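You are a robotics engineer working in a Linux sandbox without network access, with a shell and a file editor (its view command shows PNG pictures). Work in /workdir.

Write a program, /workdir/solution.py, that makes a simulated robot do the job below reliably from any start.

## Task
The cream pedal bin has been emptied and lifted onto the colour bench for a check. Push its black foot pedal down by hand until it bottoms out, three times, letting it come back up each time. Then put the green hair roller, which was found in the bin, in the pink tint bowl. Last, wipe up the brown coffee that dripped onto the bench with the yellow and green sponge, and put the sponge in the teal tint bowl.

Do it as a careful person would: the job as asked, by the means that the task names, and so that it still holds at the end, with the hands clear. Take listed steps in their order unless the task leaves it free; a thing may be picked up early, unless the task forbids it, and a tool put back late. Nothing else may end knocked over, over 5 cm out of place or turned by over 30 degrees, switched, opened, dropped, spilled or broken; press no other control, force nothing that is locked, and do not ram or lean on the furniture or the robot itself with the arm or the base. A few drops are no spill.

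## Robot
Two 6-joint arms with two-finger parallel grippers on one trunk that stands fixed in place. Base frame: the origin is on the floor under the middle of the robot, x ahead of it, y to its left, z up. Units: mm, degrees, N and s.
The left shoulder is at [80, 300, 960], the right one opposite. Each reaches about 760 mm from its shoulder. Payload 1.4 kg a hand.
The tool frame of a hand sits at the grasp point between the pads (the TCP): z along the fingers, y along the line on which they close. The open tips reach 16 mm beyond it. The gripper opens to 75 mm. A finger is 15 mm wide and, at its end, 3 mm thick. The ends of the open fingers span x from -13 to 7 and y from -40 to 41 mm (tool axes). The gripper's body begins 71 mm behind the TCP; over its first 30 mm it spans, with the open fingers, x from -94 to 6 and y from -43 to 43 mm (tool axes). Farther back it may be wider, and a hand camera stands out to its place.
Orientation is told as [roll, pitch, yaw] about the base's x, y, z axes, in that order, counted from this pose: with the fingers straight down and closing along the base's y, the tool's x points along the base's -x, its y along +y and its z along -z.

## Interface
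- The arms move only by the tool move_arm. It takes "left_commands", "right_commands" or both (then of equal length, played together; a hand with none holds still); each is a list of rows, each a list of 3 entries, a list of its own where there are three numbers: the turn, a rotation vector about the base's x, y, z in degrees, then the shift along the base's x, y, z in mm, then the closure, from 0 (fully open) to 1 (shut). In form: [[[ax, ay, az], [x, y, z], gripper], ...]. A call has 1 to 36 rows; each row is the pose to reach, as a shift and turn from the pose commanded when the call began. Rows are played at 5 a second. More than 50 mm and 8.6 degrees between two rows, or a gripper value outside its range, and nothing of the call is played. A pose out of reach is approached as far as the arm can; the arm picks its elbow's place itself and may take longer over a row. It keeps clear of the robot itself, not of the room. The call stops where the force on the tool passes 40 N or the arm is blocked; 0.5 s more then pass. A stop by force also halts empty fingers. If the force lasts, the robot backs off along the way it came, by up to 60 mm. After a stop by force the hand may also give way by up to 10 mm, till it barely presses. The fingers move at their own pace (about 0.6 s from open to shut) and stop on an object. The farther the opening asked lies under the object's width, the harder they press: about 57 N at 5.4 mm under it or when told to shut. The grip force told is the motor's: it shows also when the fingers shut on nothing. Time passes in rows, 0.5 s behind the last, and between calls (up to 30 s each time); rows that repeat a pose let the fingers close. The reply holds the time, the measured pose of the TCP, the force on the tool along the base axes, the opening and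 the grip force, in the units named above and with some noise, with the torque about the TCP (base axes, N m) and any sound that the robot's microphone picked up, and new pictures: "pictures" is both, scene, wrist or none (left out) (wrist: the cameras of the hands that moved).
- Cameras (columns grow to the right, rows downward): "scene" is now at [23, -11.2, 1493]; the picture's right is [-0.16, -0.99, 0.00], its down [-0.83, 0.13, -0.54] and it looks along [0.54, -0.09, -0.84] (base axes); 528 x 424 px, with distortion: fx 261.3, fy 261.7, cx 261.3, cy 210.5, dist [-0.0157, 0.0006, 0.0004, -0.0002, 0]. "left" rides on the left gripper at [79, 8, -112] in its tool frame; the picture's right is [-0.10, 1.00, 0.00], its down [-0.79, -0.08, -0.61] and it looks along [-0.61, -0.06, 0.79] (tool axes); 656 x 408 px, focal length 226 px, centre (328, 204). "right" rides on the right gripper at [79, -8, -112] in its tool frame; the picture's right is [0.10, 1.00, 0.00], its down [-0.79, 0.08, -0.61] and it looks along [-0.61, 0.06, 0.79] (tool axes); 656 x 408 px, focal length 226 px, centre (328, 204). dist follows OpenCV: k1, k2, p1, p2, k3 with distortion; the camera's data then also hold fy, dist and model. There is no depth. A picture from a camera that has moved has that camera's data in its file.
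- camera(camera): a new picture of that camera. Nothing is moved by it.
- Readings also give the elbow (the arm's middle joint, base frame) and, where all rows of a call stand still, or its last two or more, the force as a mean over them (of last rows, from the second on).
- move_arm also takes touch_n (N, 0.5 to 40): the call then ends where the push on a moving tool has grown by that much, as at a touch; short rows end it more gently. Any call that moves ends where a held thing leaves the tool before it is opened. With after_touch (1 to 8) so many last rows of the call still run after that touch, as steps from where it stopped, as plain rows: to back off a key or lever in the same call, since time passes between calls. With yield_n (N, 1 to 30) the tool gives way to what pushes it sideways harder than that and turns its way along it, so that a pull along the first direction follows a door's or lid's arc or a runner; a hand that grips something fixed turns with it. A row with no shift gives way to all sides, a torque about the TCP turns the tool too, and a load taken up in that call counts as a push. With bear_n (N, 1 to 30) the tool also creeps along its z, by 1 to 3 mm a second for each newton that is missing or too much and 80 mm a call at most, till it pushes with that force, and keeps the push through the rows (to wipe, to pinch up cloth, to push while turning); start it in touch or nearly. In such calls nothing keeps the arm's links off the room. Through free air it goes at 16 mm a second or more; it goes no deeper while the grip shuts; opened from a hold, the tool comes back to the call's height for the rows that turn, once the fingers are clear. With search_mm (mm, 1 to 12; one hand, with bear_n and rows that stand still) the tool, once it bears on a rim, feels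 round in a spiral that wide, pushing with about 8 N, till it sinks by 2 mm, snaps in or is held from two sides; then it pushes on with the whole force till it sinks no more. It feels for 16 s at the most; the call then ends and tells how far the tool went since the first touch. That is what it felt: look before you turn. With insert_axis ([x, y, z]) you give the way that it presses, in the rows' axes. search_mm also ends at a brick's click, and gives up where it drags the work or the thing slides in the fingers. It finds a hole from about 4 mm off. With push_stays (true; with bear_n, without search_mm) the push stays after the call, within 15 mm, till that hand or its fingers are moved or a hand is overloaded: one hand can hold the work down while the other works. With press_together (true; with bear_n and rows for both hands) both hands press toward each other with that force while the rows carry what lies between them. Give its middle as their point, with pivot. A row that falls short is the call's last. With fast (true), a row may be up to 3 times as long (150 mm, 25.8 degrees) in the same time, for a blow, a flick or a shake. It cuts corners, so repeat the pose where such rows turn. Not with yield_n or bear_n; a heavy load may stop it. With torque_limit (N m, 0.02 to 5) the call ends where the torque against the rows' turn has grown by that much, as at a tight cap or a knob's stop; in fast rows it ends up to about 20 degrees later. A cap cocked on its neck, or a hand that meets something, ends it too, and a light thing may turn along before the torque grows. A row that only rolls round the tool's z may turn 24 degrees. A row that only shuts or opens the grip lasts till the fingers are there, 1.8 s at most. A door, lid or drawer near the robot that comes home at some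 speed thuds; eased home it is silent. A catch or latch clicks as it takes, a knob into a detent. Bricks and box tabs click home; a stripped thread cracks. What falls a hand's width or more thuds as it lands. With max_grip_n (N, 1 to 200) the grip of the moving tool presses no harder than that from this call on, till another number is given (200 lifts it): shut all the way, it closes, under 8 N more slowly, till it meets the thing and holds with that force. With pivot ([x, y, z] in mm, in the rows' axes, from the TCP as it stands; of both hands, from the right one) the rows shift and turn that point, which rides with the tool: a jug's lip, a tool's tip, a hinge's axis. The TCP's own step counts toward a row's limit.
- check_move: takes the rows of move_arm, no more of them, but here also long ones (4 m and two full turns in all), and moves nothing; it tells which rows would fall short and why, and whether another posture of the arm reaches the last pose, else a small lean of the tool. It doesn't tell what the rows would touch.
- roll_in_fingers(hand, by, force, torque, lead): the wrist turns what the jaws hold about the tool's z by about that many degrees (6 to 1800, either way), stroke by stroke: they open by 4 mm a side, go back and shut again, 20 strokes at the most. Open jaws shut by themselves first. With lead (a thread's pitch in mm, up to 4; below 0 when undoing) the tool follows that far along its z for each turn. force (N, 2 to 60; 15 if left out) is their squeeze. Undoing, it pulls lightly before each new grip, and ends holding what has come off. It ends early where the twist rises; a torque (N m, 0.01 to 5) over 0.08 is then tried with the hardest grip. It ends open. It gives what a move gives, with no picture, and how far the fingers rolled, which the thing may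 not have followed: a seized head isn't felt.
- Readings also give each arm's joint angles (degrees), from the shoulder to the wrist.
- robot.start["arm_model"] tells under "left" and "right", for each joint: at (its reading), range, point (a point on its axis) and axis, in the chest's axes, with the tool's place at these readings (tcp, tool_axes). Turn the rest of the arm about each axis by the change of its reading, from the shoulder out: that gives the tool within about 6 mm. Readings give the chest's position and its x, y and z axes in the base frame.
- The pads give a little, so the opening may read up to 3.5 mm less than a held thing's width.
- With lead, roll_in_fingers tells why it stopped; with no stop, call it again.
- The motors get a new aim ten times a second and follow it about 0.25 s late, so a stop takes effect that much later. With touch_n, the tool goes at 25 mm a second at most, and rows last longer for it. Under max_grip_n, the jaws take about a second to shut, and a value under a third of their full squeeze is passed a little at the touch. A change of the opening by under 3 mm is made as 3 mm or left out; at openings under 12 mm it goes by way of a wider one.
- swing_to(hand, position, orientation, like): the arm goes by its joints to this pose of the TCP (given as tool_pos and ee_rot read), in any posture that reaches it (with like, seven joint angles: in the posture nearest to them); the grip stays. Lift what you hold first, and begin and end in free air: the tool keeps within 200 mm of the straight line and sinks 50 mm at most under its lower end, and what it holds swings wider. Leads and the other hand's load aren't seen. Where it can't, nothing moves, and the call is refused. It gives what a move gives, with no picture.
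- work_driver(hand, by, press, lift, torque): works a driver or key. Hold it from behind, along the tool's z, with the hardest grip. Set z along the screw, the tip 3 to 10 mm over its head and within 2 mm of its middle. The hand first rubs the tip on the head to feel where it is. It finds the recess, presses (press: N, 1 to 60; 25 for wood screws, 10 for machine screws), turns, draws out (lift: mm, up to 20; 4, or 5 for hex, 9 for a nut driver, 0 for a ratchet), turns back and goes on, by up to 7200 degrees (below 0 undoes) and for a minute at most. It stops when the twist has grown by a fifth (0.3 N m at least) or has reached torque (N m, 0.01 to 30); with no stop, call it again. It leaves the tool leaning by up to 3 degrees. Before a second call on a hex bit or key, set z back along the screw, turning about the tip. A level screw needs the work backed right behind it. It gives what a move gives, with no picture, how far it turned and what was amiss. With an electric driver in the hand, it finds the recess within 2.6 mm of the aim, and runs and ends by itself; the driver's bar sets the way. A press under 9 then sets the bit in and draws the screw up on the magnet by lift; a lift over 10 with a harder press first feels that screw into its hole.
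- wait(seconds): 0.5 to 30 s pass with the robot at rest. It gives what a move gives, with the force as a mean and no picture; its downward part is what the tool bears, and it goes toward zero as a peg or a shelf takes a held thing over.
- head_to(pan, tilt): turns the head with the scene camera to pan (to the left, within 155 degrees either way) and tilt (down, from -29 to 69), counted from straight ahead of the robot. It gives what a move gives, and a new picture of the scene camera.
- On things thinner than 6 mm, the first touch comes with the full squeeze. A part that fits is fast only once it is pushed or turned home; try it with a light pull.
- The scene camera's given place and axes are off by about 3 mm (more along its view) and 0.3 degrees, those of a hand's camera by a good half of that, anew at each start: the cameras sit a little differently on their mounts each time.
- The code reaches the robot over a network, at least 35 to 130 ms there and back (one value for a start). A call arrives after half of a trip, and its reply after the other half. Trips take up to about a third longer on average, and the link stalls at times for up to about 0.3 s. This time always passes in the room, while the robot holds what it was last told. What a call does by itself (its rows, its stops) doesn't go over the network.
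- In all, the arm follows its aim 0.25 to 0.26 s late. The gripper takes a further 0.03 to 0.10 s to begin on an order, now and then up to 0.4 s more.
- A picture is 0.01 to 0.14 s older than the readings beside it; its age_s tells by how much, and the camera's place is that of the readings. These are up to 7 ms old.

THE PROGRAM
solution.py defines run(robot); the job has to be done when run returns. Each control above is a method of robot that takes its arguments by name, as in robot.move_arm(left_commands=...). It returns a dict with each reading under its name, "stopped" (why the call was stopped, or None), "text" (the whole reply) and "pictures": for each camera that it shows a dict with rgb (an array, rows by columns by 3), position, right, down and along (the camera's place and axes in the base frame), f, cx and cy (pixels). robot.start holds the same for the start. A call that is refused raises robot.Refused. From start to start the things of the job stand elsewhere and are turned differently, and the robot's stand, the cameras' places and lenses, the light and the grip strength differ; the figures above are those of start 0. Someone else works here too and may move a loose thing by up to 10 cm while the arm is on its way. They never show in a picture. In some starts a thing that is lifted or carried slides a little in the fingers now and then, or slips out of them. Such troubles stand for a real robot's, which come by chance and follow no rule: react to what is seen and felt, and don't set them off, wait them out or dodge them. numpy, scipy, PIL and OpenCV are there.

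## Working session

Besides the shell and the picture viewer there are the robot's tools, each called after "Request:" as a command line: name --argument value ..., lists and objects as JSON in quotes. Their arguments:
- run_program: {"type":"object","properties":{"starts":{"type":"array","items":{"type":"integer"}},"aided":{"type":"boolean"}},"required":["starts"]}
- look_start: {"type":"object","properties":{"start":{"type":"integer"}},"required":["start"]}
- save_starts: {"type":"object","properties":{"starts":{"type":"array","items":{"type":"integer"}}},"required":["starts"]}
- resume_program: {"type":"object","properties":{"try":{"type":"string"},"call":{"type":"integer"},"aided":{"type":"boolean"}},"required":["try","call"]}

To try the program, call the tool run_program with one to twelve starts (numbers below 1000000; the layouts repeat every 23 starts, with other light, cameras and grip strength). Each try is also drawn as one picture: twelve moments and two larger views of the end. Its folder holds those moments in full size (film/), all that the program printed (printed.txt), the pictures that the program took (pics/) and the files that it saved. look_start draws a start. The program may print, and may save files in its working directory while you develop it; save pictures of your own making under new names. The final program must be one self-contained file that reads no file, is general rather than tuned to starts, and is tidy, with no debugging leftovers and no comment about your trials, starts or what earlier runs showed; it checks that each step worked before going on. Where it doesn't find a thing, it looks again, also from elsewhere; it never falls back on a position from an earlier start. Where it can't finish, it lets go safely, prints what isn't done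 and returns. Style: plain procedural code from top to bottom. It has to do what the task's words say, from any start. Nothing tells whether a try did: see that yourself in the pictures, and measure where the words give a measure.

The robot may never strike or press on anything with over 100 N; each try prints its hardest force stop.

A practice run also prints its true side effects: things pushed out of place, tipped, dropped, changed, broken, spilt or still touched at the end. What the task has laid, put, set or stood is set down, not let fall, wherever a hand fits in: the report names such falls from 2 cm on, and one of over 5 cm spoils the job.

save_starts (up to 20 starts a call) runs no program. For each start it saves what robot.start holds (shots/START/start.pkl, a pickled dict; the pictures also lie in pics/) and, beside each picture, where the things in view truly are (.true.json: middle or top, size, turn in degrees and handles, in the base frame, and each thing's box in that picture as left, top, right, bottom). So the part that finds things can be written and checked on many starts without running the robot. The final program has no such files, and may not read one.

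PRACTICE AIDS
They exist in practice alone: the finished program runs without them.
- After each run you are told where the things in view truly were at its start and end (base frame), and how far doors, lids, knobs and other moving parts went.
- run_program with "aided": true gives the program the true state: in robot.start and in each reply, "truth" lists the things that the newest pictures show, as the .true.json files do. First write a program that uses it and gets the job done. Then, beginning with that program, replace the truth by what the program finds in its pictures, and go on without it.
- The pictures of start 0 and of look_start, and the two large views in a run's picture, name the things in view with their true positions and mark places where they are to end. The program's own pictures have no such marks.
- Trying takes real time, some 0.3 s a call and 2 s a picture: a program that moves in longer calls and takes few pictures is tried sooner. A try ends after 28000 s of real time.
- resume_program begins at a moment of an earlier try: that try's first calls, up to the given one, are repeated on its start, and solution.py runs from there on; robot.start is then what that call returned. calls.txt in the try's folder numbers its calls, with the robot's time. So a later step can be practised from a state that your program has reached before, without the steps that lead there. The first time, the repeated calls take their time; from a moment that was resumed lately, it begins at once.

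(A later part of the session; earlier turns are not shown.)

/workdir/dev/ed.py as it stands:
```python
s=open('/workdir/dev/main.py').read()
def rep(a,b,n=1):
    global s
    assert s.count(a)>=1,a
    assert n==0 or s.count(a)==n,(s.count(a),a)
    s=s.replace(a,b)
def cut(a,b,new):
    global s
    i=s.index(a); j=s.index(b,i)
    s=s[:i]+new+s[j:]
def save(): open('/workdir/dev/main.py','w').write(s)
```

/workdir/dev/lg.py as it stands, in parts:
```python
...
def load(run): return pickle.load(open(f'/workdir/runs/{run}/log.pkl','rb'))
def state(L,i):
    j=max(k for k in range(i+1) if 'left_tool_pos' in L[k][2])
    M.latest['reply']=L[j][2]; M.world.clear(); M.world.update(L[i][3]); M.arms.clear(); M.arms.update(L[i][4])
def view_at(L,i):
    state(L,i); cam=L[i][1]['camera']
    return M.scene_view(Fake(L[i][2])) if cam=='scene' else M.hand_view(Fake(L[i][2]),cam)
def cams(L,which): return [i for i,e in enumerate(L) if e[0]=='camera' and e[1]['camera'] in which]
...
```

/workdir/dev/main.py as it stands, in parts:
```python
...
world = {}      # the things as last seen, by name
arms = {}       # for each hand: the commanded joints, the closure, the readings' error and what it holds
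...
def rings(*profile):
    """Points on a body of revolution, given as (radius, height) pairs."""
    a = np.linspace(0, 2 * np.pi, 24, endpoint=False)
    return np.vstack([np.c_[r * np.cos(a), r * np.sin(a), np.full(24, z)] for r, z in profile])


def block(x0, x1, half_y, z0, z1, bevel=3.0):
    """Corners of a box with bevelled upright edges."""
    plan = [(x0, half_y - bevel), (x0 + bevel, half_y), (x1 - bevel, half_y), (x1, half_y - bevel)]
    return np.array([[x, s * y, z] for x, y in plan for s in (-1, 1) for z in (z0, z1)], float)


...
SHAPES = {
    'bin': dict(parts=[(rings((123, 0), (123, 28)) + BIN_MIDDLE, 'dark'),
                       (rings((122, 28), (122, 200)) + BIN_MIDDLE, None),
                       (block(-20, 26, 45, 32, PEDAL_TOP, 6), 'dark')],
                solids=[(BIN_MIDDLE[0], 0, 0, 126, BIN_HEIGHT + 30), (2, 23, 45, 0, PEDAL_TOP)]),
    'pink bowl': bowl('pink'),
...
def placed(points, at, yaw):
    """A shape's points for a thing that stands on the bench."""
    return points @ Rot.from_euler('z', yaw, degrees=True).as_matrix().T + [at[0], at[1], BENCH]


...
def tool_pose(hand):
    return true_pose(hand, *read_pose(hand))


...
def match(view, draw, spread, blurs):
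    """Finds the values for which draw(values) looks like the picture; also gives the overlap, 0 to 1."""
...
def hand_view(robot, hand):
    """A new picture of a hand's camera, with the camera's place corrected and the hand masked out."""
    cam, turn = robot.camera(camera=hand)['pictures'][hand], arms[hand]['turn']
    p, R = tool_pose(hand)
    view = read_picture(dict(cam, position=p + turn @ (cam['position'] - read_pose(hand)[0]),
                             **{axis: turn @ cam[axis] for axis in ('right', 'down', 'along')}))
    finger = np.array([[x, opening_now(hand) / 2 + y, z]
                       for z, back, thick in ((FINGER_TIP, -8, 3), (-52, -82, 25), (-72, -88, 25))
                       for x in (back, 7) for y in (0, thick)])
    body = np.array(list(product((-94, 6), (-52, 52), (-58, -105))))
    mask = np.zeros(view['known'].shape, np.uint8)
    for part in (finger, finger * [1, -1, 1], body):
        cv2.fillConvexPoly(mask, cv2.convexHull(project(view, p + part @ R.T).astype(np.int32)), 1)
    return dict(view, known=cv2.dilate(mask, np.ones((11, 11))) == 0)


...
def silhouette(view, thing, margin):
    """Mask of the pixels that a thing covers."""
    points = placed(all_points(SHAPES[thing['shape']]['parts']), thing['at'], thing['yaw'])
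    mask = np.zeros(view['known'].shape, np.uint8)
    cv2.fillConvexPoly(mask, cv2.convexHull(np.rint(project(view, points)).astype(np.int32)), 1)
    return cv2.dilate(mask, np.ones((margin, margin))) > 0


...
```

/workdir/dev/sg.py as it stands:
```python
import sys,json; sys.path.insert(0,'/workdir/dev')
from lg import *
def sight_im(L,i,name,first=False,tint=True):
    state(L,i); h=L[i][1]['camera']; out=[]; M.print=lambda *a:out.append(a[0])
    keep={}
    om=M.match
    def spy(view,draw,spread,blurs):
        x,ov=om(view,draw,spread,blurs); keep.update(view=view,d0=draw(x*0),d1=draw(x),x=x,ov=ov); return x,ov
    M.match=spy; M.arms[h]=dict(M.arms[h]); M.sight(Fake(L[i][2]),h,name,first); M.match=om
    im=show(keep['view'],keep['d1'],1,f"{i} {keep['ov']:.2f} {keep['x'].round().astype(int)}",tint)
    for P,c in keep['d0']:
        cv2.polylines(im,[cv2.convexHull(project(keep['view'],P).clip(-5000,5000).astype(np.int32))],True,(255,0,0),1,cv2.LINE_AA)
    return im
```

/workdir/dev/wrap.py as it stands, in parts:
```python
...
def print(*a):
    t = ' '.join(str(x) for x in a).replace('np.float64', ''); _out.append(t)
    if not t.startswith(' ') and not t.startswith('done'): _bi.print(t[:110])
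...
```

View /workdir/dev/z.png

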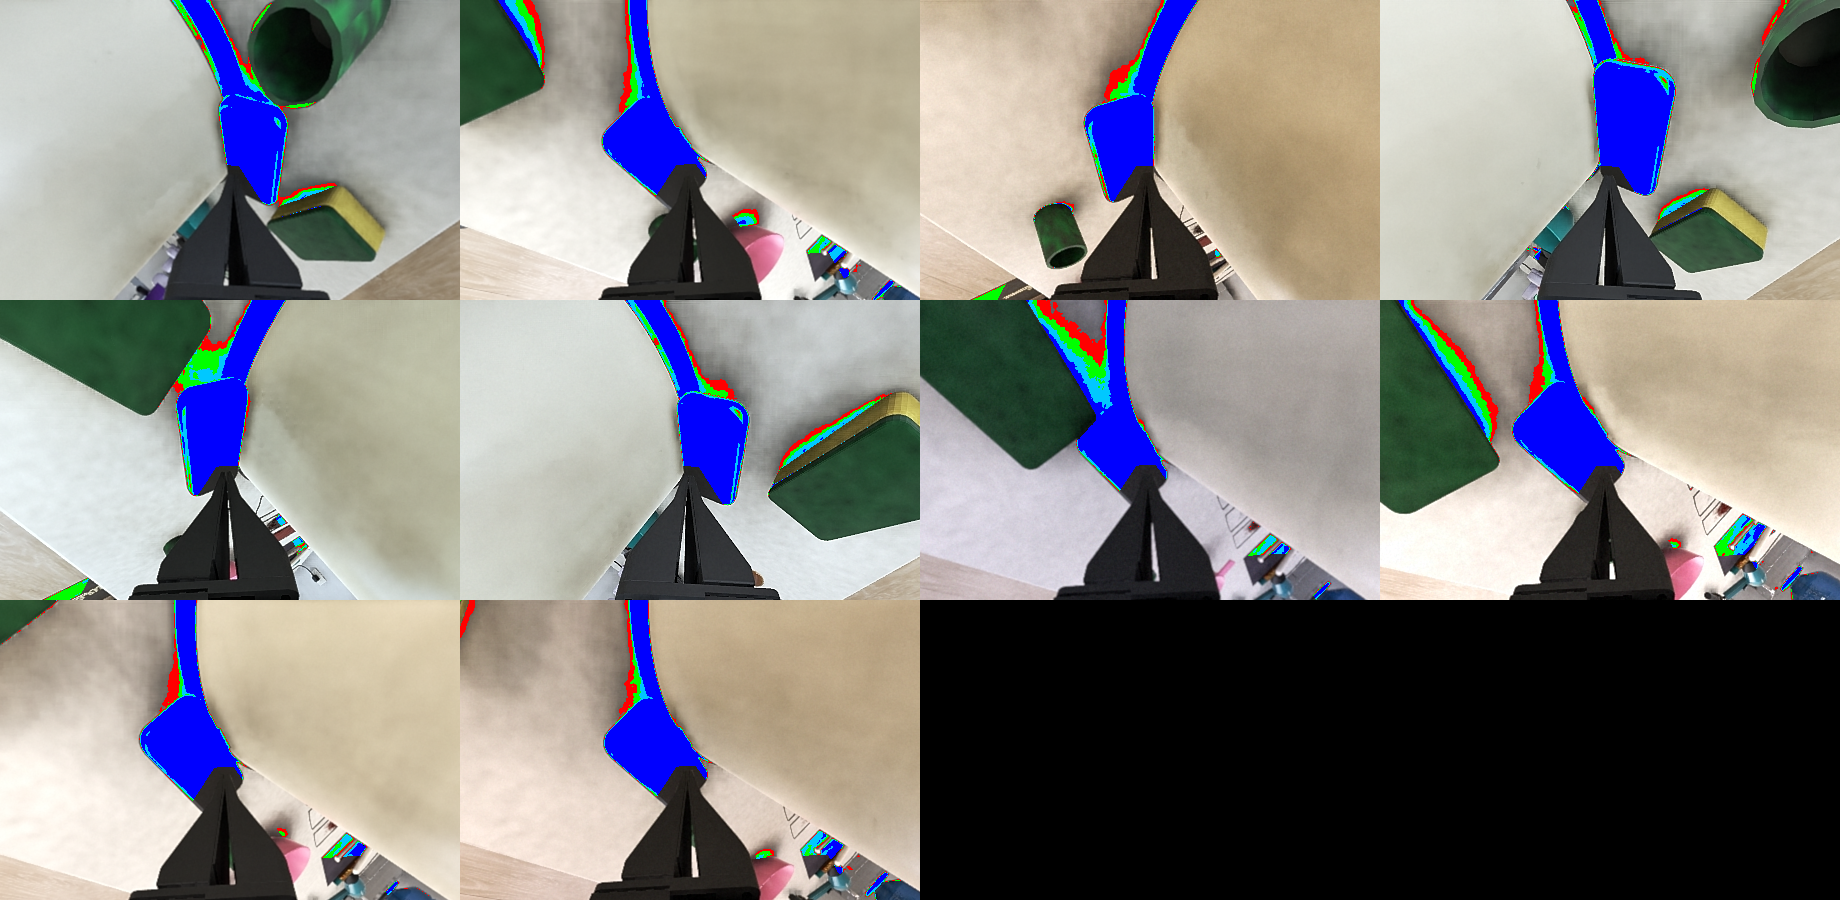

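```bash
cd /workdir && export OMP_NUM_THREADS=1; python - <<'EOF'
import sys; sys.path.insert(0,'dev')
from ed import *
rep("    return dict(view, known=cv2.dilate(mask, np.ones((11, 11))) == 0)",
"""    black = (view['dark'] & (view['tone'].max(2) < 0.29)).astype(np.uint8)      # without the shadows seen close up
    return dict(view, known=cv2.dilate(mask, np.ones((11, 11))) == 0,
                dark=cv2.morphologyEx(black, cv2.MORPH_CLOSE, np.ones((5, 5))) > 0)""")
save()
EOF
cat > dev/cal3.py <<'EOF'
import sys,glob,os; sys.path.insert(0,'/workdir/dev')
from sg import *
V=[]
for run in sorted(glob.glob('runs/01[01]*')):
    L=load(os.path.basename(run))
    for i in cams(L,('left','right'))[:2]:
        v=view_at(L,i); h=L[i][1]['camera']; V.append((run[-7:],v,dict(M.world['bin']),tool_pose(h)[0],M.arms[h]['shift']))
def setp(x):
    M.SHAPES['bin']['parts']=[(rings((x[4],0),(x[4],x[5]))+[x[6],0,0],'dark'),(rings((x[7],x[5]),(x[7],200))+[x[6],0,0],None),(block(x[0],26,x[1],x[2],44,x[3]),'dark')]
def one(v,t,p):
    turned=lambda x: Rot.from_rotvec(x[3:6],degrees=True).as_matrix()
    draw=lambda x:[(p+(placed(q,t['at'],t['yaw']+x[6])-p-x[:3])@turned(x),c) for q,c in M.SHAPES['bin']['parts']]
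    return match(v,draw,np.array([8,8,8,2,2,2,1.]),[8,1.5])
x=np.array([-20,45,32,6,123,28,150,122.])
def cost(x):
    setp(x); return -np.mean([one(v,t,p)[1] for _,v,t,p,s in V])
best=cost(x); print(len(V),best)
for step in (2,1,1):
    for j in (0,2,3,4,5,7):
        for s in (1,-1):
            moved=False
            while True:
                y=x.copy(); y[j]+=s*step; c=cost(y)
                if c<best-3e-4: best,x,moved=c,y,True
                else: break
            if moved: break
    print(step,x,best,flush=True)
setp(x)
for r,v,t,p,s in V: e,o=one(v,t,p); print(r,round(o,2),e[:3]+s,e[3:])
EOF
timeout 570 python dev/cal3.py
```

```text
20 -0.9295553624629974
2 [-20.  45.  34.   6. 121.  28. 150. 122.] -0.932892057299614
1 [-20.  45.  33.   6. 121.  28. 150. 122.] -0.9332821786403656
1 [-20.  45.  33.   6. 121.  28. 150. 122.] -0.9332821786403656
start10 0.94 [-4.4  1.2  1.9] [-3.6  0.3  1.1 -0.2]
start10 0.93 [-1.8 12.1  2.3] [-3.8  0.8 -1.3  0.3]
start20 0.95 [ 2.8 -2.1  5.5] [ 0.9 -3.1 -3.3  0.8]
start20 0.92 [ 1.2 -6.5 -1.8] [ 0.1 -0.2 -0.4  0.1]
start24 0.94 [-1.2 -1.3  3.9] [-1.2 -1.2  1.4 -0.4]
start24 0.92 [-1.6 -2.9  1.5] [-0.8  1.4  0.3 -0.1]
start26 0.96 [-0.1  3.9  2.1] [-3.6 -1.5  1.8 -0.4]
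start26 0.93 [1.2 3.7 1.4] [-2.6  1.   0.7 -0.2]
start29 0.93 [ 6.4  1.1 -6.1] [ 2.3  0.7 -0.5  0.1]
start29 0.93 [ 3.5  1.8 -6. ] [-1.3 -1.7 -1.1  0.3]
start30 0.92 [-0.1 -1.6 -1.8] [-1.9  1.  -0.4  0.1]
start30 0.93 [ 1.6  0.4 -4.4] [-0.6  0.6  0.1 -0.1]
start32 0.92 [ 2.7 -6.2 -1.2] [ 0.8 -0.3 -1.3  0.2]
start32 0.88 [  1.2 -16.6  -8.9] [-0.4  2.6  3.2 -0.8]
start34 0.96 [-0.9 -6.  10.1] [-1.  -2.  -1.1  0.2]
start34 0.94 [-2.4 -8.2  3.8] [-1.5 -1.2 -0.1  0.1]
start35 0.93 [ 5.1  8.1 -7. ] [-1.1  3.3  2.5 -0.5]
start35 0.94 [  6.6   2.5 -15.6] [-1.   0.3  1.1 -0.3]
start36 0.94 [ 8.7 -8.   2. ] [-0.  -1.6 -1.9  0.4]
start36 0.93 [  6.9 -11.6  -3.5] [-0.2 -0.  -0.5  0.1]
```

```bash
cd /workdir && export OMP_NUM_THREADS=1; cat > /tmp/v8.py <<'EOF'
import sys,glob,os; sys.path.insert(0,'/workdir/dev')
from sg import *
def one(v,t,p,spread):
    turned=lambda x: Rot.from_rotvec(x[3:6],degrees=True).as_matrix()
    draw=lambda x:[(p+(placed(q,t['at'],t['yaw']+x[6])-p-x[:3])@turned(x),c) for q,c in M.SHAPES[t['shape']]['parts']]
    x,o=match(v,draw,np.array(spread),[12,5,1.5]); return f'{o:.2f}'+str(x[:6].round().astype(int))
for run in sorted(glob.glob('runs/01[01]*')):
    L=load(os.path.basename(run)); prev=False; c=0
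    for i in cams(L,('left','right')):
        h=L[i][1]['camera']; state(L,i); p,R=tool_pose(h)
        close='sponge' in M.world and not M.arms[h]['held'] and np.linalg.norm(p[:2]-M.world['sponge']['at'])<30 and p[2]<900 and i>40
        if close and not prev and c<2:
            c+=1
            v=view_at(L,i); t=M.world['sponge']; val=v['tone'].max(2)
            col=v['green']|v['yellow']
            v2=dict(v,known=v['known']&~(silhouette(v,t,3)&~col&(val<0.6)))
            print(run[-7:],h[0],'tilt %.0f'%np.degrees(np.arccos(-R[2,2])),one(v,t,p,[5,5,2.5,.75,.75,.75,.1]),one(v,t,p,[5,5,2.5,.05,.05,.05,.1]),'| unk',one(v2,t,p,[5,5,2.5,.75,.75,.75,.1]),one(v2,t,p,[5,5,2.5,.05,.05,.05,.1]))
        prev=close
EOF
python /tmp/v8.py | sed 's/  */ /g; s/\[ /[/g'
```

```text
start10 r tilt 37 0.95[-2 2 2 0 0 0] 0.95[-2 2 2 0 0 0] | unk 0.95[-2 2 2 0 0 0] 0.95[-2 2 2 0 0 0]
start10 l tilt 45 0.92[-1 4 5 -4 -4 1] 0.85[0 3 1 0 0 0] | unk 0.96[2 0 0 0 0 0] 0.96[2 0 0 0 0 0]
start20 r tilt 46 0.92[-3 1 4 2 -1 0] 0.91[-3 1 2 0 0 0] | unk 0.93[-2 3 1 0 0 0] 0.93[-2 3 1 0 0 0]
start20 l tilt 45 0.91[-2 4 6 -4 -4 1] 0.85[-1 2 2 0 0 0] | unk 0.97[1 -1 0 1 1 0] 0.96[1 -1 0 0 0 0]
start24 l tilt 40 0.88[-2 2 5 -1 -3 1] 0.87[-1 1 2 0 0 0] | unk 0.94[2 0 0 0 1 0] 0.93[1 0 1 0 0 0]
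start26 l tilt 36 0.95[-1 0 1 0 -1 0] 0.94[-1 0 1 0 0 0] | unk 0.96[-1 0 1 0 0 0] 0.96[-1 0 1 0 0 0]
start29 l tilt 40 0.91[-5 7 9 -5 -5 0] 0.81[-2 4 3 0 0 0] | unk 0.95[0 1 2 0 0 0] 0.95[0 0 2 0 0 0]
start30 r tilt 30 0.96[-1 1 2 0 0 0] 0.96[-1 1 2 0 0 0] | unk 0.96[-1 1 2 0 0 0] 0.96[-1 1 2 0 0 0]
start30 l tilt 45 0.92[-3 4 6 -4 -4 0] 0.85[-2 3 3 0 0 0] | unk 0.94[0 0 1 0 0 0] 0.94[0 0 1 0 0 0]
start32 l tilt 41 0.93[0 1 2 0 0 0] 0.93[0 1 2 0 0 0] | unk 0.95[0 0 2 0 0 0] 0.95[0 0 1 0 0 0]
start34 r tilt 37 0.96[-3 2 2 0 0 0] 0.96[-2 2 2 0 0 0] | unk 0.96[-2 2 1 0 0 0] 0.96[-2 2 1 0 0 0]
start34 l tilt 45 0.91[-1 5 7 -4 -4 1] 0.83[0 4 3 0 0 0] | unk 0.94[2 0 1 1 0 0] 0.94[2 0 1 0 0 0]
start35 l tilt 40 0.90[-6 2 9 0 -7 1] 0.81[-3 2 3 0 0 0] | unk 0.94[1 1 0 0 1 0] 0.93[1 1 1 0 0 0]
start35 l tilt 40 0.90[-6 3 10 0 -7 1] 0.81[-2 3 4 0 0 0] | unk 0.94[2 2 1 0 1 0] 0.94[2 2 2 0 0 0]
start36 l tilt 40 0.88[1 6 8 -6 -2 1] 0.82[1 3 3 0 0 0] | unk 0.93[1 0 1 0 0 0] 0.93[1 0 1 0 0 0]
```

```bash
cd /workdir && cat dev/mk.sh && cat dev/ed.py && sed -n 1,420p dev/main.py
```

```text
cd /workdir
if [ "$1" = final ]; then grep -v '#DEV$' dev/main.py > solution.py; else cat dev/main.py dev/wrap.py > solution.py; fi
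s=open('/workdir/dev/main.py').read()
def rep(a,b,n=1):
    global s
    assert s.count(a)>=1,a
    assert n==0 or s.count(a)==n,(s.count(a),a)
    s=s.replace(a,b)
def cut(a,b,new):
    global s
    i=s.index(a); j=s.index(b,i)
    s=s[:i]+new+s[j:]
def save(): open('/workdir/dev/main.py','w').write(s)
"""Presses the bin's pedal three times, puts the hair roller in the pink bowl,
wipes up the coffee with the sponge and puts the sponge in the teal bowl.

Things are found by matching their outlines in the scene camera. Close to a thing, the
hand's camera tells where the fingers truly are. Units: mm, degrees, N.
"""
from itertools import product

import cv2
import numpy as np
from scipy.optimize import least_squares
from scipy.spatial.transform import Rotation as Rot

BENCH = 860.0                       # height of the bench top
UP = np.array([0.0, 0.0, 1.0])
DOWN = np.diag([-1.0, 1.0, -1.0])   # tool axes with the fingers straight down
SIDE = {'left': 1.0, 'right': -1.0}

UPPER_ARM, FOREARM, WRIST_LINK, FOREARM_BEND = 264.0, 252.3, 74.0, 13.8
WRIST_POINT = np.array([-44.0, 0.0, -166.3])        # in the tool frame
STIFFNESS = np.array([80, 80, 80, 10, 10, 10])      # of the joints, N m per radian
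FRICTION_LAG = np.array([0.15, 0.5, 0.4, 0.4, 0.15, 0.2])
FULL_OPENING, FINGER_TIP = 75.0, 16.0

PEDAL_TOP, PEDAL_STROKE, BIN_HEIGHT = 44.0, 26.0, 345.0
BIN_MIDDLE = np.array([150.0, 0.0, 0.0])            # from the pedal, which is the bin's origin
BOWL_HEIGHT, BOWL_RADIUS = 56.0, 66.0
BOWL_INSIDE = (40, 50, 57, 64), (4, 14, 32, BOWL_HEIGHT)    # radii and heights
HOVER = BENCH + 105.0               # the empty fingers pass over all low things at this height
WIPE_FORCE = 5.5
CARRIER = {'roller': 'right', 'sponge': 'left'}     # the hand on the side of the thing's bowl

world = {}      # the things as last seen, by name
arms = {}       # for each hand: the commanded joints, the closure, the readings' error and what it holds
latest = {}     # the last reply, the last survey picture, the coffee's points and the like


# ---------------------------------------------------------------- shapes

def rings(*profile):
    """Points on a body of revolution, given as (radius, height) pairs."""
    a = np.linspace(0, 2 * np.pi, 24, endpoint=False)
    return np.vstack([np.c_[r * np.cos(a), r * np.sin(a), np.full(24, z)] for r, z in profile])


def block(x0, x1, half_y, z0, z1, bevel=3.0):
    """Corners of a box with bevelled upright edges."""
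    plan = [(x0, half_y - bevel), (x0 + bevel, half_y), (x1 - bevel, half_y), (x1, half_y - bevel)]
    return np.array([[x, s * y, z] for x, y in plan for s in (-1, 1) for z in (z0, z1)], float)


def bowl(colour):
    body = rings((40, 0), (51, 14), (58, 32), (BOWL_RADIUS, BOWL_HEIGHT))
    return dict(parts=[(body, colour), (block(60, 101, 15, 52, 55, 1), colour)], yaws=range(0, 360, 30),
                solids=[(0, 0, 0, BOWL_RADIUS, BOWL_HEIGHT), (82, 20, 15, 0, BOWL_HEIGHT)])


def sponge(parts, turn, width, height, grip_height):
    return dict(parts=parts, yaws=range(0, turn, 30), solids=[(0, 45, width / 2, 0, height)],
                width=width, height=height, grip_height=grip_height, pinch=0.53 * width, squeeze=18)


def roller(points, yaws, solid, grip_height):
    return dict(parts=[(points, 'green')], yaws=yaws, solids=[solid],
                width=40, height=solid[4], grip_height=grip_height, pinch=24, squeeze=12)


# parts: convex pieces with their colour; solids: (middle x, half x, half y, rounding, top);
# pinch and squeeze: the opening that is asked for to hold the thing, and the most force for it
SHAPES = {
    'bin': dict(parts=[(rings((123, 0), (123, 28)) + BIN_MIDDLE, 'dark'),
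                       (rings((122, 28), (122, 200)) + BIN_MIDDLE, None),
                       (block(-20, 26, 45, 32, PEDAL_TOP, 6), 'dark')],
                solids=[(BIN_MIDDLE[0], 0, 0, 126, BIN_HEIGHT + 30), (2, 23, 45, 0, PEDAL_TOP)]),
    'pink bowl': bowl('pink'),
    'teal bowl': bowl('teal'),
    'sponge': sponge([(block(-45, 45, 30, 0, 24), 'yellow'), (block(-45, 45, 30, 24, 32), 'green')], 180, 60, 32, 20),
    'sponge upside down': sponge([(block(-45, 45, 30, 0, 8), 'green'), (block(-45, 45, 30, 8, 32), 'yellow')],
                                 180, 60, 32, 20),
    'sponge on its side': sponge([(block(-45, 45, 12, 0, 60) - [0, 4, 0], 'yellow'),
                                  (block(-45, 45, 4, 0, 60, 1) + [0, 12, 0], 'green')], 360, 32, 60, 33),
    'roller': roller(rings((18.7, 0), (18.7, 55)), [0], (0, 0, 0, 20, 55), 33),
    'roller lying': roller(rings((18, -27.5), (18, 27.5))[:, ::-1] + 18 * UP, range(0, 180, 30),
                           (0, 28, 18, 0, 36), 22),
}


def all_points(parts):
    return np.vstack([points for points, _ in parts])


def placed(points, at, yaw):
    """A shape's points for a thing that stands on the bench."""
    return points @ Rot.from_euler('z', yaw, degrees=True).as_matrix().T + [at[0], at[1], BENCH]


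def level(heading):
    return np.array([np.cos(np.radians(heading)), np.sin(np.radians(heading)), 0.0])


def level_grid(xs, ys, z):
    x, y = np.meshgrid(xs, ys, indexing='ij')
    return np.stack([x, y, np.full_like(x, z)], -1)


# ---------------------------------------------------------------- arm geometry

def orient(heading, tilt, lean=0.0, roll=0.0):
    """Tool axes with the fingers tilted from straight down toward the heading."""
    turn = Rot.from_euler('ZXY', [heading, lean, -tilt], degrees=True) * Rot.from_euler('z', roll, degrees=True)
    return turn.as_matrix() @ DOWN


def arm_base(hand):
    return np.array([60.0, 300.0 * SIDE[hand], 960.0])


def bearing(hand, point):
    """Heading from the arm's base to a point."""
    return np.degrees(np.arctan2(point[1] - arm_base(hand)[1], point[0] - arm_base(hand)[0]))


def joints_for(hand, p, R):
    """The six joint readings at which the tool truly has this pose; out of reach, the arm is stretched toward it."""
    p, R = p - arms[hand]['shift'], arms[hand]['turn'].T @ R
    wrist = p + R @ WRIST_POINT - arm_base(hand)
    swing = np.arctan2(wrist[1], wrist[0])
    out, fingers = level(np.degrees(swing)), R[:, 2]
    tilt = np.arctan2(fingers @ out, -fingers[2])
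    motor = np.cos(tilt) * out + np.sin(tilt) * UP
    r, h = wrist @ out - 20 - WRIST_LINK * np.sin(tilt), wrist[2] + WRIST_LINK * np.cos(tilt)
    bend = np.arccos(np.clip((r * r + h * h - UPPER_ARM ** 2 - FOREARM ** 2) / (2 * UPPER_ARM * FOREARM), -1, 1))
    shoulder = np.arctan2(r, h) - np.arctan2(FOREARM * np.sin(bend), UPPER_ARM + FOREARM * np.cos(bend))
    elbow = bend + np.radians(FOREARM_BEND)
    return np.degrees([swing, shoulder, elbow, np.pi - tilt - shoulder - elbow,
                       np.arcsin(fingers[1] * out[0] - fingers[0] * out[1]),
                       np.arctan2(-R[:, 1] @ motor, -R[:, 0] @ motor)])


def chain(hand, q):
    """The tool's position and axes as they are read, and a point and the direction of each joint's axis."""
    a = np.radians(q)
    out, across = level(q[0]), level(q[0] + 90)
    ray = lambda angle: np.sin(angle) * out + np.cos(angle) * UP
    shoulder = arm_base(hand) + 20 * out
    elbow = shoulder + UPPER_ARM * ray(a[1])
    knuckle = elbow + FOREARM * ray(a[1] + a[2] - np.radians(FOREARM_BEND))
    link, motor = ray(a[1:4].sum()), ray(a[1:4].sum() - np.pi / 2)
    wrist = knuckle + WRIST_LINK * link
    fingers = np.cos(a[4]) * link + np.sin(a[4]) * across
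    side = np.cos(a[4]) * across - np.sin(a[4]) * link
    R = np.array([-np.cos(a[5]) * motor - np.sin(a[5]) * side, np.cos(a[5]) * side - np.sin(a[5]) * motor, fingers]).T
    return (wrist - R @ WRIST_POINT, R, np.array([arm_base(hand), shoulder, elbow, knuckle, wrist, wrist]),
            np.array([UP, across, across, across, motor, -fingers]))


def true_pose(hand, p, R):
    """A tool pose as it is read, corrected by what the hand's camera has shown."""
    return p + arms[hand]['shift'], arms[hand]['turn'] @ R


def pose_at(hand, q):
    return true_pose(hand, *chain(hand, q)[:2])


def spare_reach(q):
    """How much farther the arm could stretch; negative near the end of a wrist joint's range."""
    if abs(q[3]) > 83 or abs(q[4]) > 75 or abs(q[5]) > 110:
        return -1.0
    return (UPPER_ARM + FOREARM) * (1 - np.cos(np.radians(q[2] - FOREARM_BEND) / 2))


def joints_within_reach(hand, p, R):
    """Joint angles for the pose, with the fingers tilted farther outward if the reach needs it."""
    outward = Rot.from_rotvec(-level(bearing(hand, p) + 90), degrees=True).as_matrix()
    for _ in range(20):
        q = joints_for(hand, p, R)
        if q[2] > FOREARM_BEND + 14:
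            break
        R = outward @ R
    return q


def give(hand, q, force, moment=(0.0, 0.0, 0.0)):
    """How far the soft joints must be commanded beyond q for the tool to exert this load."""
    p, _, points, axes = chain(hand, q)
    return np.degrees((axes * (np.cross(p - points, force) / 1000 + moment)).sum(1) / STIFFNESS)


def finger_balls():
    """Balls (x, y, z, radius) that fill one finger, y counted from its pad."""
    sections = ((14, -9, 4), (4, -15, 7), (-10, -26, 12), (-25, -42, 17), (-42, -62, 22), (-58, -84, 25))
    return np.array([[x, thick / 2, z, thick / 2 + 1] for z, back, thick in sections
                     for x in np.linspace(back + thick / 2, 7 - thick / 2, (20 - back) // 14 + 1)])


FINGER_BALLS = finger_balls()
BODY_BALLS = np.array([[x, y, -85, 19] for x in (-80, -56, -32, -8) for y in (-30, 0, 30)]
                      + [[-44, 0, z, 33] for z in (-115, -140, -166, -190)]
                      + [[x, 4, -120, 9] for x in (0, 20, 40, 60)] + [[84, 8, -118, 17]], float)


def arm_balls(hand, q, opening):
    """Middles and radii of balls that fill the hand, its camera, the wrist and the forearm."""
    (p, R), (points, axes) = pose_at(hand, q), chain(hand, q)[2:]
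    pad = FINGER_BALLS + [0, opening / 2, 0, 0]
    tool = np.vstack([pad, pad * [1, -1, 1, 1], BODY_BALLS * [1, SIDE[hand], 1, 1]])
    motors = [points[4] + 50 * axes[4], points[4] + 75 * axes[4], points[3] + 40 * axes[4]]
    forearm = [points[3] + k * (points[2] - points[3]) for k in np.linspace(0, 1, 6)]
    return (np.vstack([p + tool[:, :3] @ R.T, np.array(motors + forearm) + arms[hand]['shift']]),
            np.r_[tool[:, 3], [35] * 3, [40] * 6])


def solids(but=()):
    """Rows (x, y, cos, sin, half x, half y, rounding, top) for the things on the bench."""
    return np.array([[*(thing['at'] + x * level(thing['yaw'])[:2]), *level(thing['yaw'])[:2], *size]
                     for name, thing in world.items() if name not in but
                     for x, *size in SHAPES[thing['shape']]['solids']]).reshape(-1, 8)


def distances(points, obstacles):
    """For each point, the distance to the nearest of the solids."""
    x, y, cos, sin, half_x, half_y, rounding, top = obstacles.T
    dx, dy = points[:, :1] - x, points[:, 1:2] - y
    a, b = np.abs(dx * cos + dy * sin) - half_x, np.abs(dy * cos - dx * sin) - half_y
    plan = np.hypot(np.maximum(a, 0), np.maximum(b, 0)) + np.minimum(np.maximum(a, b), 0) - rounding
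    above = points[:, 2:] - BENCH - top
    gap = np.hypot(np.maximum(plan, 0), np.maximum(above, 0)) + np.minimum(np.maximum(plan, above), 0)
    return gap.min(1, initial=500.0)


def held_parts(held, slid=(0.0, 0.0, 0.0)):
    """The held thing's parts in the tool frame, if it has slid so far along x and z and swung so far."""
    middle, axes = held['middle'] + [slid[0], 0, slid[1]], orient(0, held['tilt'] + slid[2])
    return [(middle + points @ axes, colour) for points, colour in held['parts']]


def held_points(hand, p, R):
    """The held thing's corners when the tool has this pose."""
    return p + all_points(held_parts(arms[hand]['held'])) @ R.T


def clearance(hand, q, opening, obstacles, free_tips=False):
    """The least gap between the arm with its load and the room, less an allowance for the hand's uncertain lean."""
    p, R = pose_at(hand, q)
    middles, radii = arm_balls(hand, q, opening)
    lever = np.linalg.norm(middles - p, axis=1)
    gaps = np.where(free_tips & (lever < 40), 500.0, distances(middles, obstacles))
    gaps = np.minimum(gaps, np.where(lever < 70, 500.0, middles[:, 2] - BENCH))
    gap = (gaps - radii - 0.06 * np.minimum(lever, 150)).min()
    return min(gap, distances(held_points(hand, p, R), obstacles).min()) if arms[hand]['held'] else gap


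# ---------------------------------------------------------------- moving

def read_pose(hand):
    reply = latest['reply']
    return (np.array(reply[hand + '_tool_pos'], float),
            Rot.from_euler('xyz', reply[hand + '_ee_rot'], degrees=True).as_matrix() @ DOWN)


def tool_pose(hand):
    return true_pose(hand, *read_pose(hand))


def joints_now(hand):
    return joints_for(hand, *tool_pose(hand))


def opening_now(hand):
    return latest['reply'][hand + '_opening']


def between(hand, q0, q1, step):
    """Joint rows from q0 to q1, with the tool going at most about step mm from one to the next."""
    length = np.linalg.norm(chain(hand, q1)[0] - chain(hand, q0)[0])
    count = int(np.ceil(max(length / step, np.abs(q1 - q0).max() / 8, 1)))
    while True:
        rows = np.linspace(q0, q1, count + 1)
        poses = [chain(hand, q)[:2] for q in rows]
        if all(np.linalg.norm(p1 - p0) < 45 and np.trace(R1 @ R0.T) > 1 + 2 * np.cos(np.radians(8))
               for (p0, R0), (p1, R1) in zip(poses, poses[1:])):
            return list(rows[1:])
        count += 1


def regain(robot, hand):
    """A stop changes the commanded pose: lifts the hand off what it met and reads that pose anew."""
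    arm, before = arms[hand], joints_now(hand)
    rows = [[[0, 0, 0], (k * (6 * UP - level(before[0]))).tolist(), arm['closure']] for k in range(1, 11)]
    for _ in range(3):
        latest['reply'] = robot.move_arm(**{hand + '_commands': rows})
        if not latest['reply']['stopped']:
            break
    arm['aim'] = joints_now(hand) + FRICTION_LAG * np.tanh(joints_now(hand) - before)
    arm['trim'] = np.zeros(6)


def move(robot, hand, goals, step=30.0, rest=0, opening=None, **options):
    """Commands the joints through the goals. False if the robot stopped on the way."""
    arm = arms[hand]
    if opening is not None:
        arm['closure'] = 1 - opening / FULL_OPENING
    path = [q for q0, q1 in zip([arm['aim']] + goals, goals) for q in between(hand, q0, q1, step)]
    path += [goals[-1]] * rest
    latest['heard'] = ''
    while path:
        part, path = path[:36], path[36:]
        p0, R0 = chain(hand, arm['aim'])[:2]
        rows = [[Rot.from_matrix(R @ R0.T).as_rotvec(degrees=True).tolist(), (p - p0).tolist(), arm['closure']]
                for p, R, _, _ in (chain(hand, q) for q in part)]
        reply = latest['reply'] = robot.move_arm(**{hand + '_commands': rows}, **options)
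        latest['heard'] += ''.join(line for line in reply['text'].splitlines() if line.startswith('heard'))
        arm['aim'] = part[-1]
        if reply['stopped']:
            print(f"{hand} arm: {reply['stopped']}")
            regain(robot, hand)
            return False
    return True


def miss_size(miss, R):
    """The length of a miss, in which the part across the fingers counts double."""
    return np.linalg.norm(miss @ R * [1, 2, 1])


def reach(robot, hand, p, R, step=12.0, within=None):
    """A short move to a pose; if within is given, it is trimmed till the readings are that close."""
    arm, goal = arms[hand], joints_within_reach(hand, p, R)
    lead = FRICTION_LAG * np.tanh((goal - joints_now(hand)) / 0.3)
    for _ in range(4):
        if not move(robot, hand, [goal + lead + arm['trim']], step):
            return False
        if not within:
            break
        arm['trim'] = np.clip(arm['trim'] + 0.8 * (goal - joints_now(hand)), -1.5, 1.5)
        if miss_size(tool_pose(hand)[0] - p, R) < within:
            break
    return True


def travel(robot, hand, p, R, opening=None):
    """A long move through free air, drawn back and raised as far as the things in the way need."""
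    start, goal = joints_now(hand), joints_within_reach(hand, p, R)
    obstacles = solids()
    gap = lambda q: clearance(hand, q, max(opening_now(hand), opening or 0), obstacles)
    wanted = min(25.0, gap(start) - 1, gap(goal) - 1)

    def withdrawn(q, back, rise):
        at, axes = pose_at(hand, q)
        return joints_within_reach(hand, at - back * level(q[0]) + rise * UP, axes)

    best = None
    for back, rise in sorted(product((0, 50, 100, 160), (0, 30, 70)), key=sum):
        route = [withdrawn(start, back, rise), withdrawn(goal, back, rise), goal]
        rows = [q for q0, q1 in zip([start] + route, route) for q in np.linspace(q0, q1, 10)]
        least = min(gap(q) for q in rows) - 50 * any(abs(q[3]) > 87 for q in route)
        if best is None or least > best[0]:
            best = least, route
        if least >= wanted:
            break
    arms[hand].update(parked=False, trim=np.zeros(6))
    return move(robot, hand, best[1], 22.0 if arms[hand]['held'] else 32.0, opening=opening)


def rise(robot, hand, height, step=12.0):
    """Lifts the tool straight up to the height, if it is lower."""
    p, R = tool_pose(hand)
    return p[2] > height - 5 or reach(robot, hand, np.r_[p[:2], height], R, step)


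def park(robot, hand):
    """Swings an empty arm out to its side, clear of the bench and of the scene camera's view."""
    if not arms[hand]['parked']:
        rise(robot, hand, HOVER + 10, 20.0)
        arms[hand]['parked'] = travel(robot, hand, np.array([200, 540 * SIDE[hand], 1010.0]),
                                      orient(60 * SIDE[hand], 20), FULL_OPENING)


# ---------------------------------------------------------------- seeing

def project(cam, points):
    """Pixels at which a camera sees points of the base frame."""
    rel = np.atleast_2d(points) - cam['position']
    depth = np.maximum(rel @ cam['along'], 5.0)
    x, y = rel @ cam['right'] / depth, rel @ cam['down'] / depth
    if 'dist' in cam:
        k1, k2, p1, p2, k3 = cam['dist']
        r = np.minimum(x * x + y * y, 4.0)
        gain = 1 + r * (k1 + r * (k2 + r * k3))
        x, y = (x * gain + 2 * p1 * x * y + p2 * (r + 2 * x * x),
                y * gain + 2 * p2 * x * y + p1 * (r + 2 * y * y))
    return np.c_[cam['f'] * x + cam['cx'], cam.get('fy', cam['f']) * y + cam['cy']]


def back_project(cam, pixels, height):
    """Points at the given height that lie behind the pixels."""
    lens = np.array([[cam['f'], 0, cam['cx']], [0, cam.get('fy', cam['f']), cam['cy']], [0, 0, 1]])
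    flat = cv2.undistortPoints(np.array(pixels, float).reshape(-1, 1, 2), lens,
                               np.array(cam.get('dist', np.zeros(5)), float))[:, 0]
    rays = cam['along'] + flat[:, :1] * cam['right'] + flat[:, 1:] * cam['down']
    return cam['position'] + rays * (height - cam['position'][2]) / np.minimum(rays[:, 2:], -1e-3)


def sample(cam, image, points):
    """Values of an image at points of the base frame; zero outside of it."""
    u = np.rint(project(cam, points.reshape(-1, 3))).astype(int)
    inside = (u >= 0).all(1) & (u < image.shape[1::-1]).all(1)
    values = np.zeros((len(u),) + image.shape[2:], image.dtype)
    values[inside] = image[u[inside, 1], u[inside, 0]]
    return values.reshape(points.shape[:-1] + image.shape[2:])


def read_picture(cam):
    """Adds to a picture its colours relative to the white bench and a mask for each colour."""
    pixels = np.mgrid[0:cam['rgb'].shape[1]:5, 0:cam['rgb'].shape[0]:5].reshape(2, -1).T
    spots, colours = back_project(cam, pixels, BENCH), cam['rgb'][pixels[:, 1], pixels[:, 0]].astype(float)
    pale = (colours.min(1) > 60) & (colours.min(1) > 0.7 * colours.max(1))
    on_top = pale & (np.abs(spots[:, 0] - 530) < 130) & (np.abs(spots[:, 1]) < 560)
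    bench = colours[on_top if on_top.sum() > 30 else colours.min(1) >= np.median(colours.min(1))]
```

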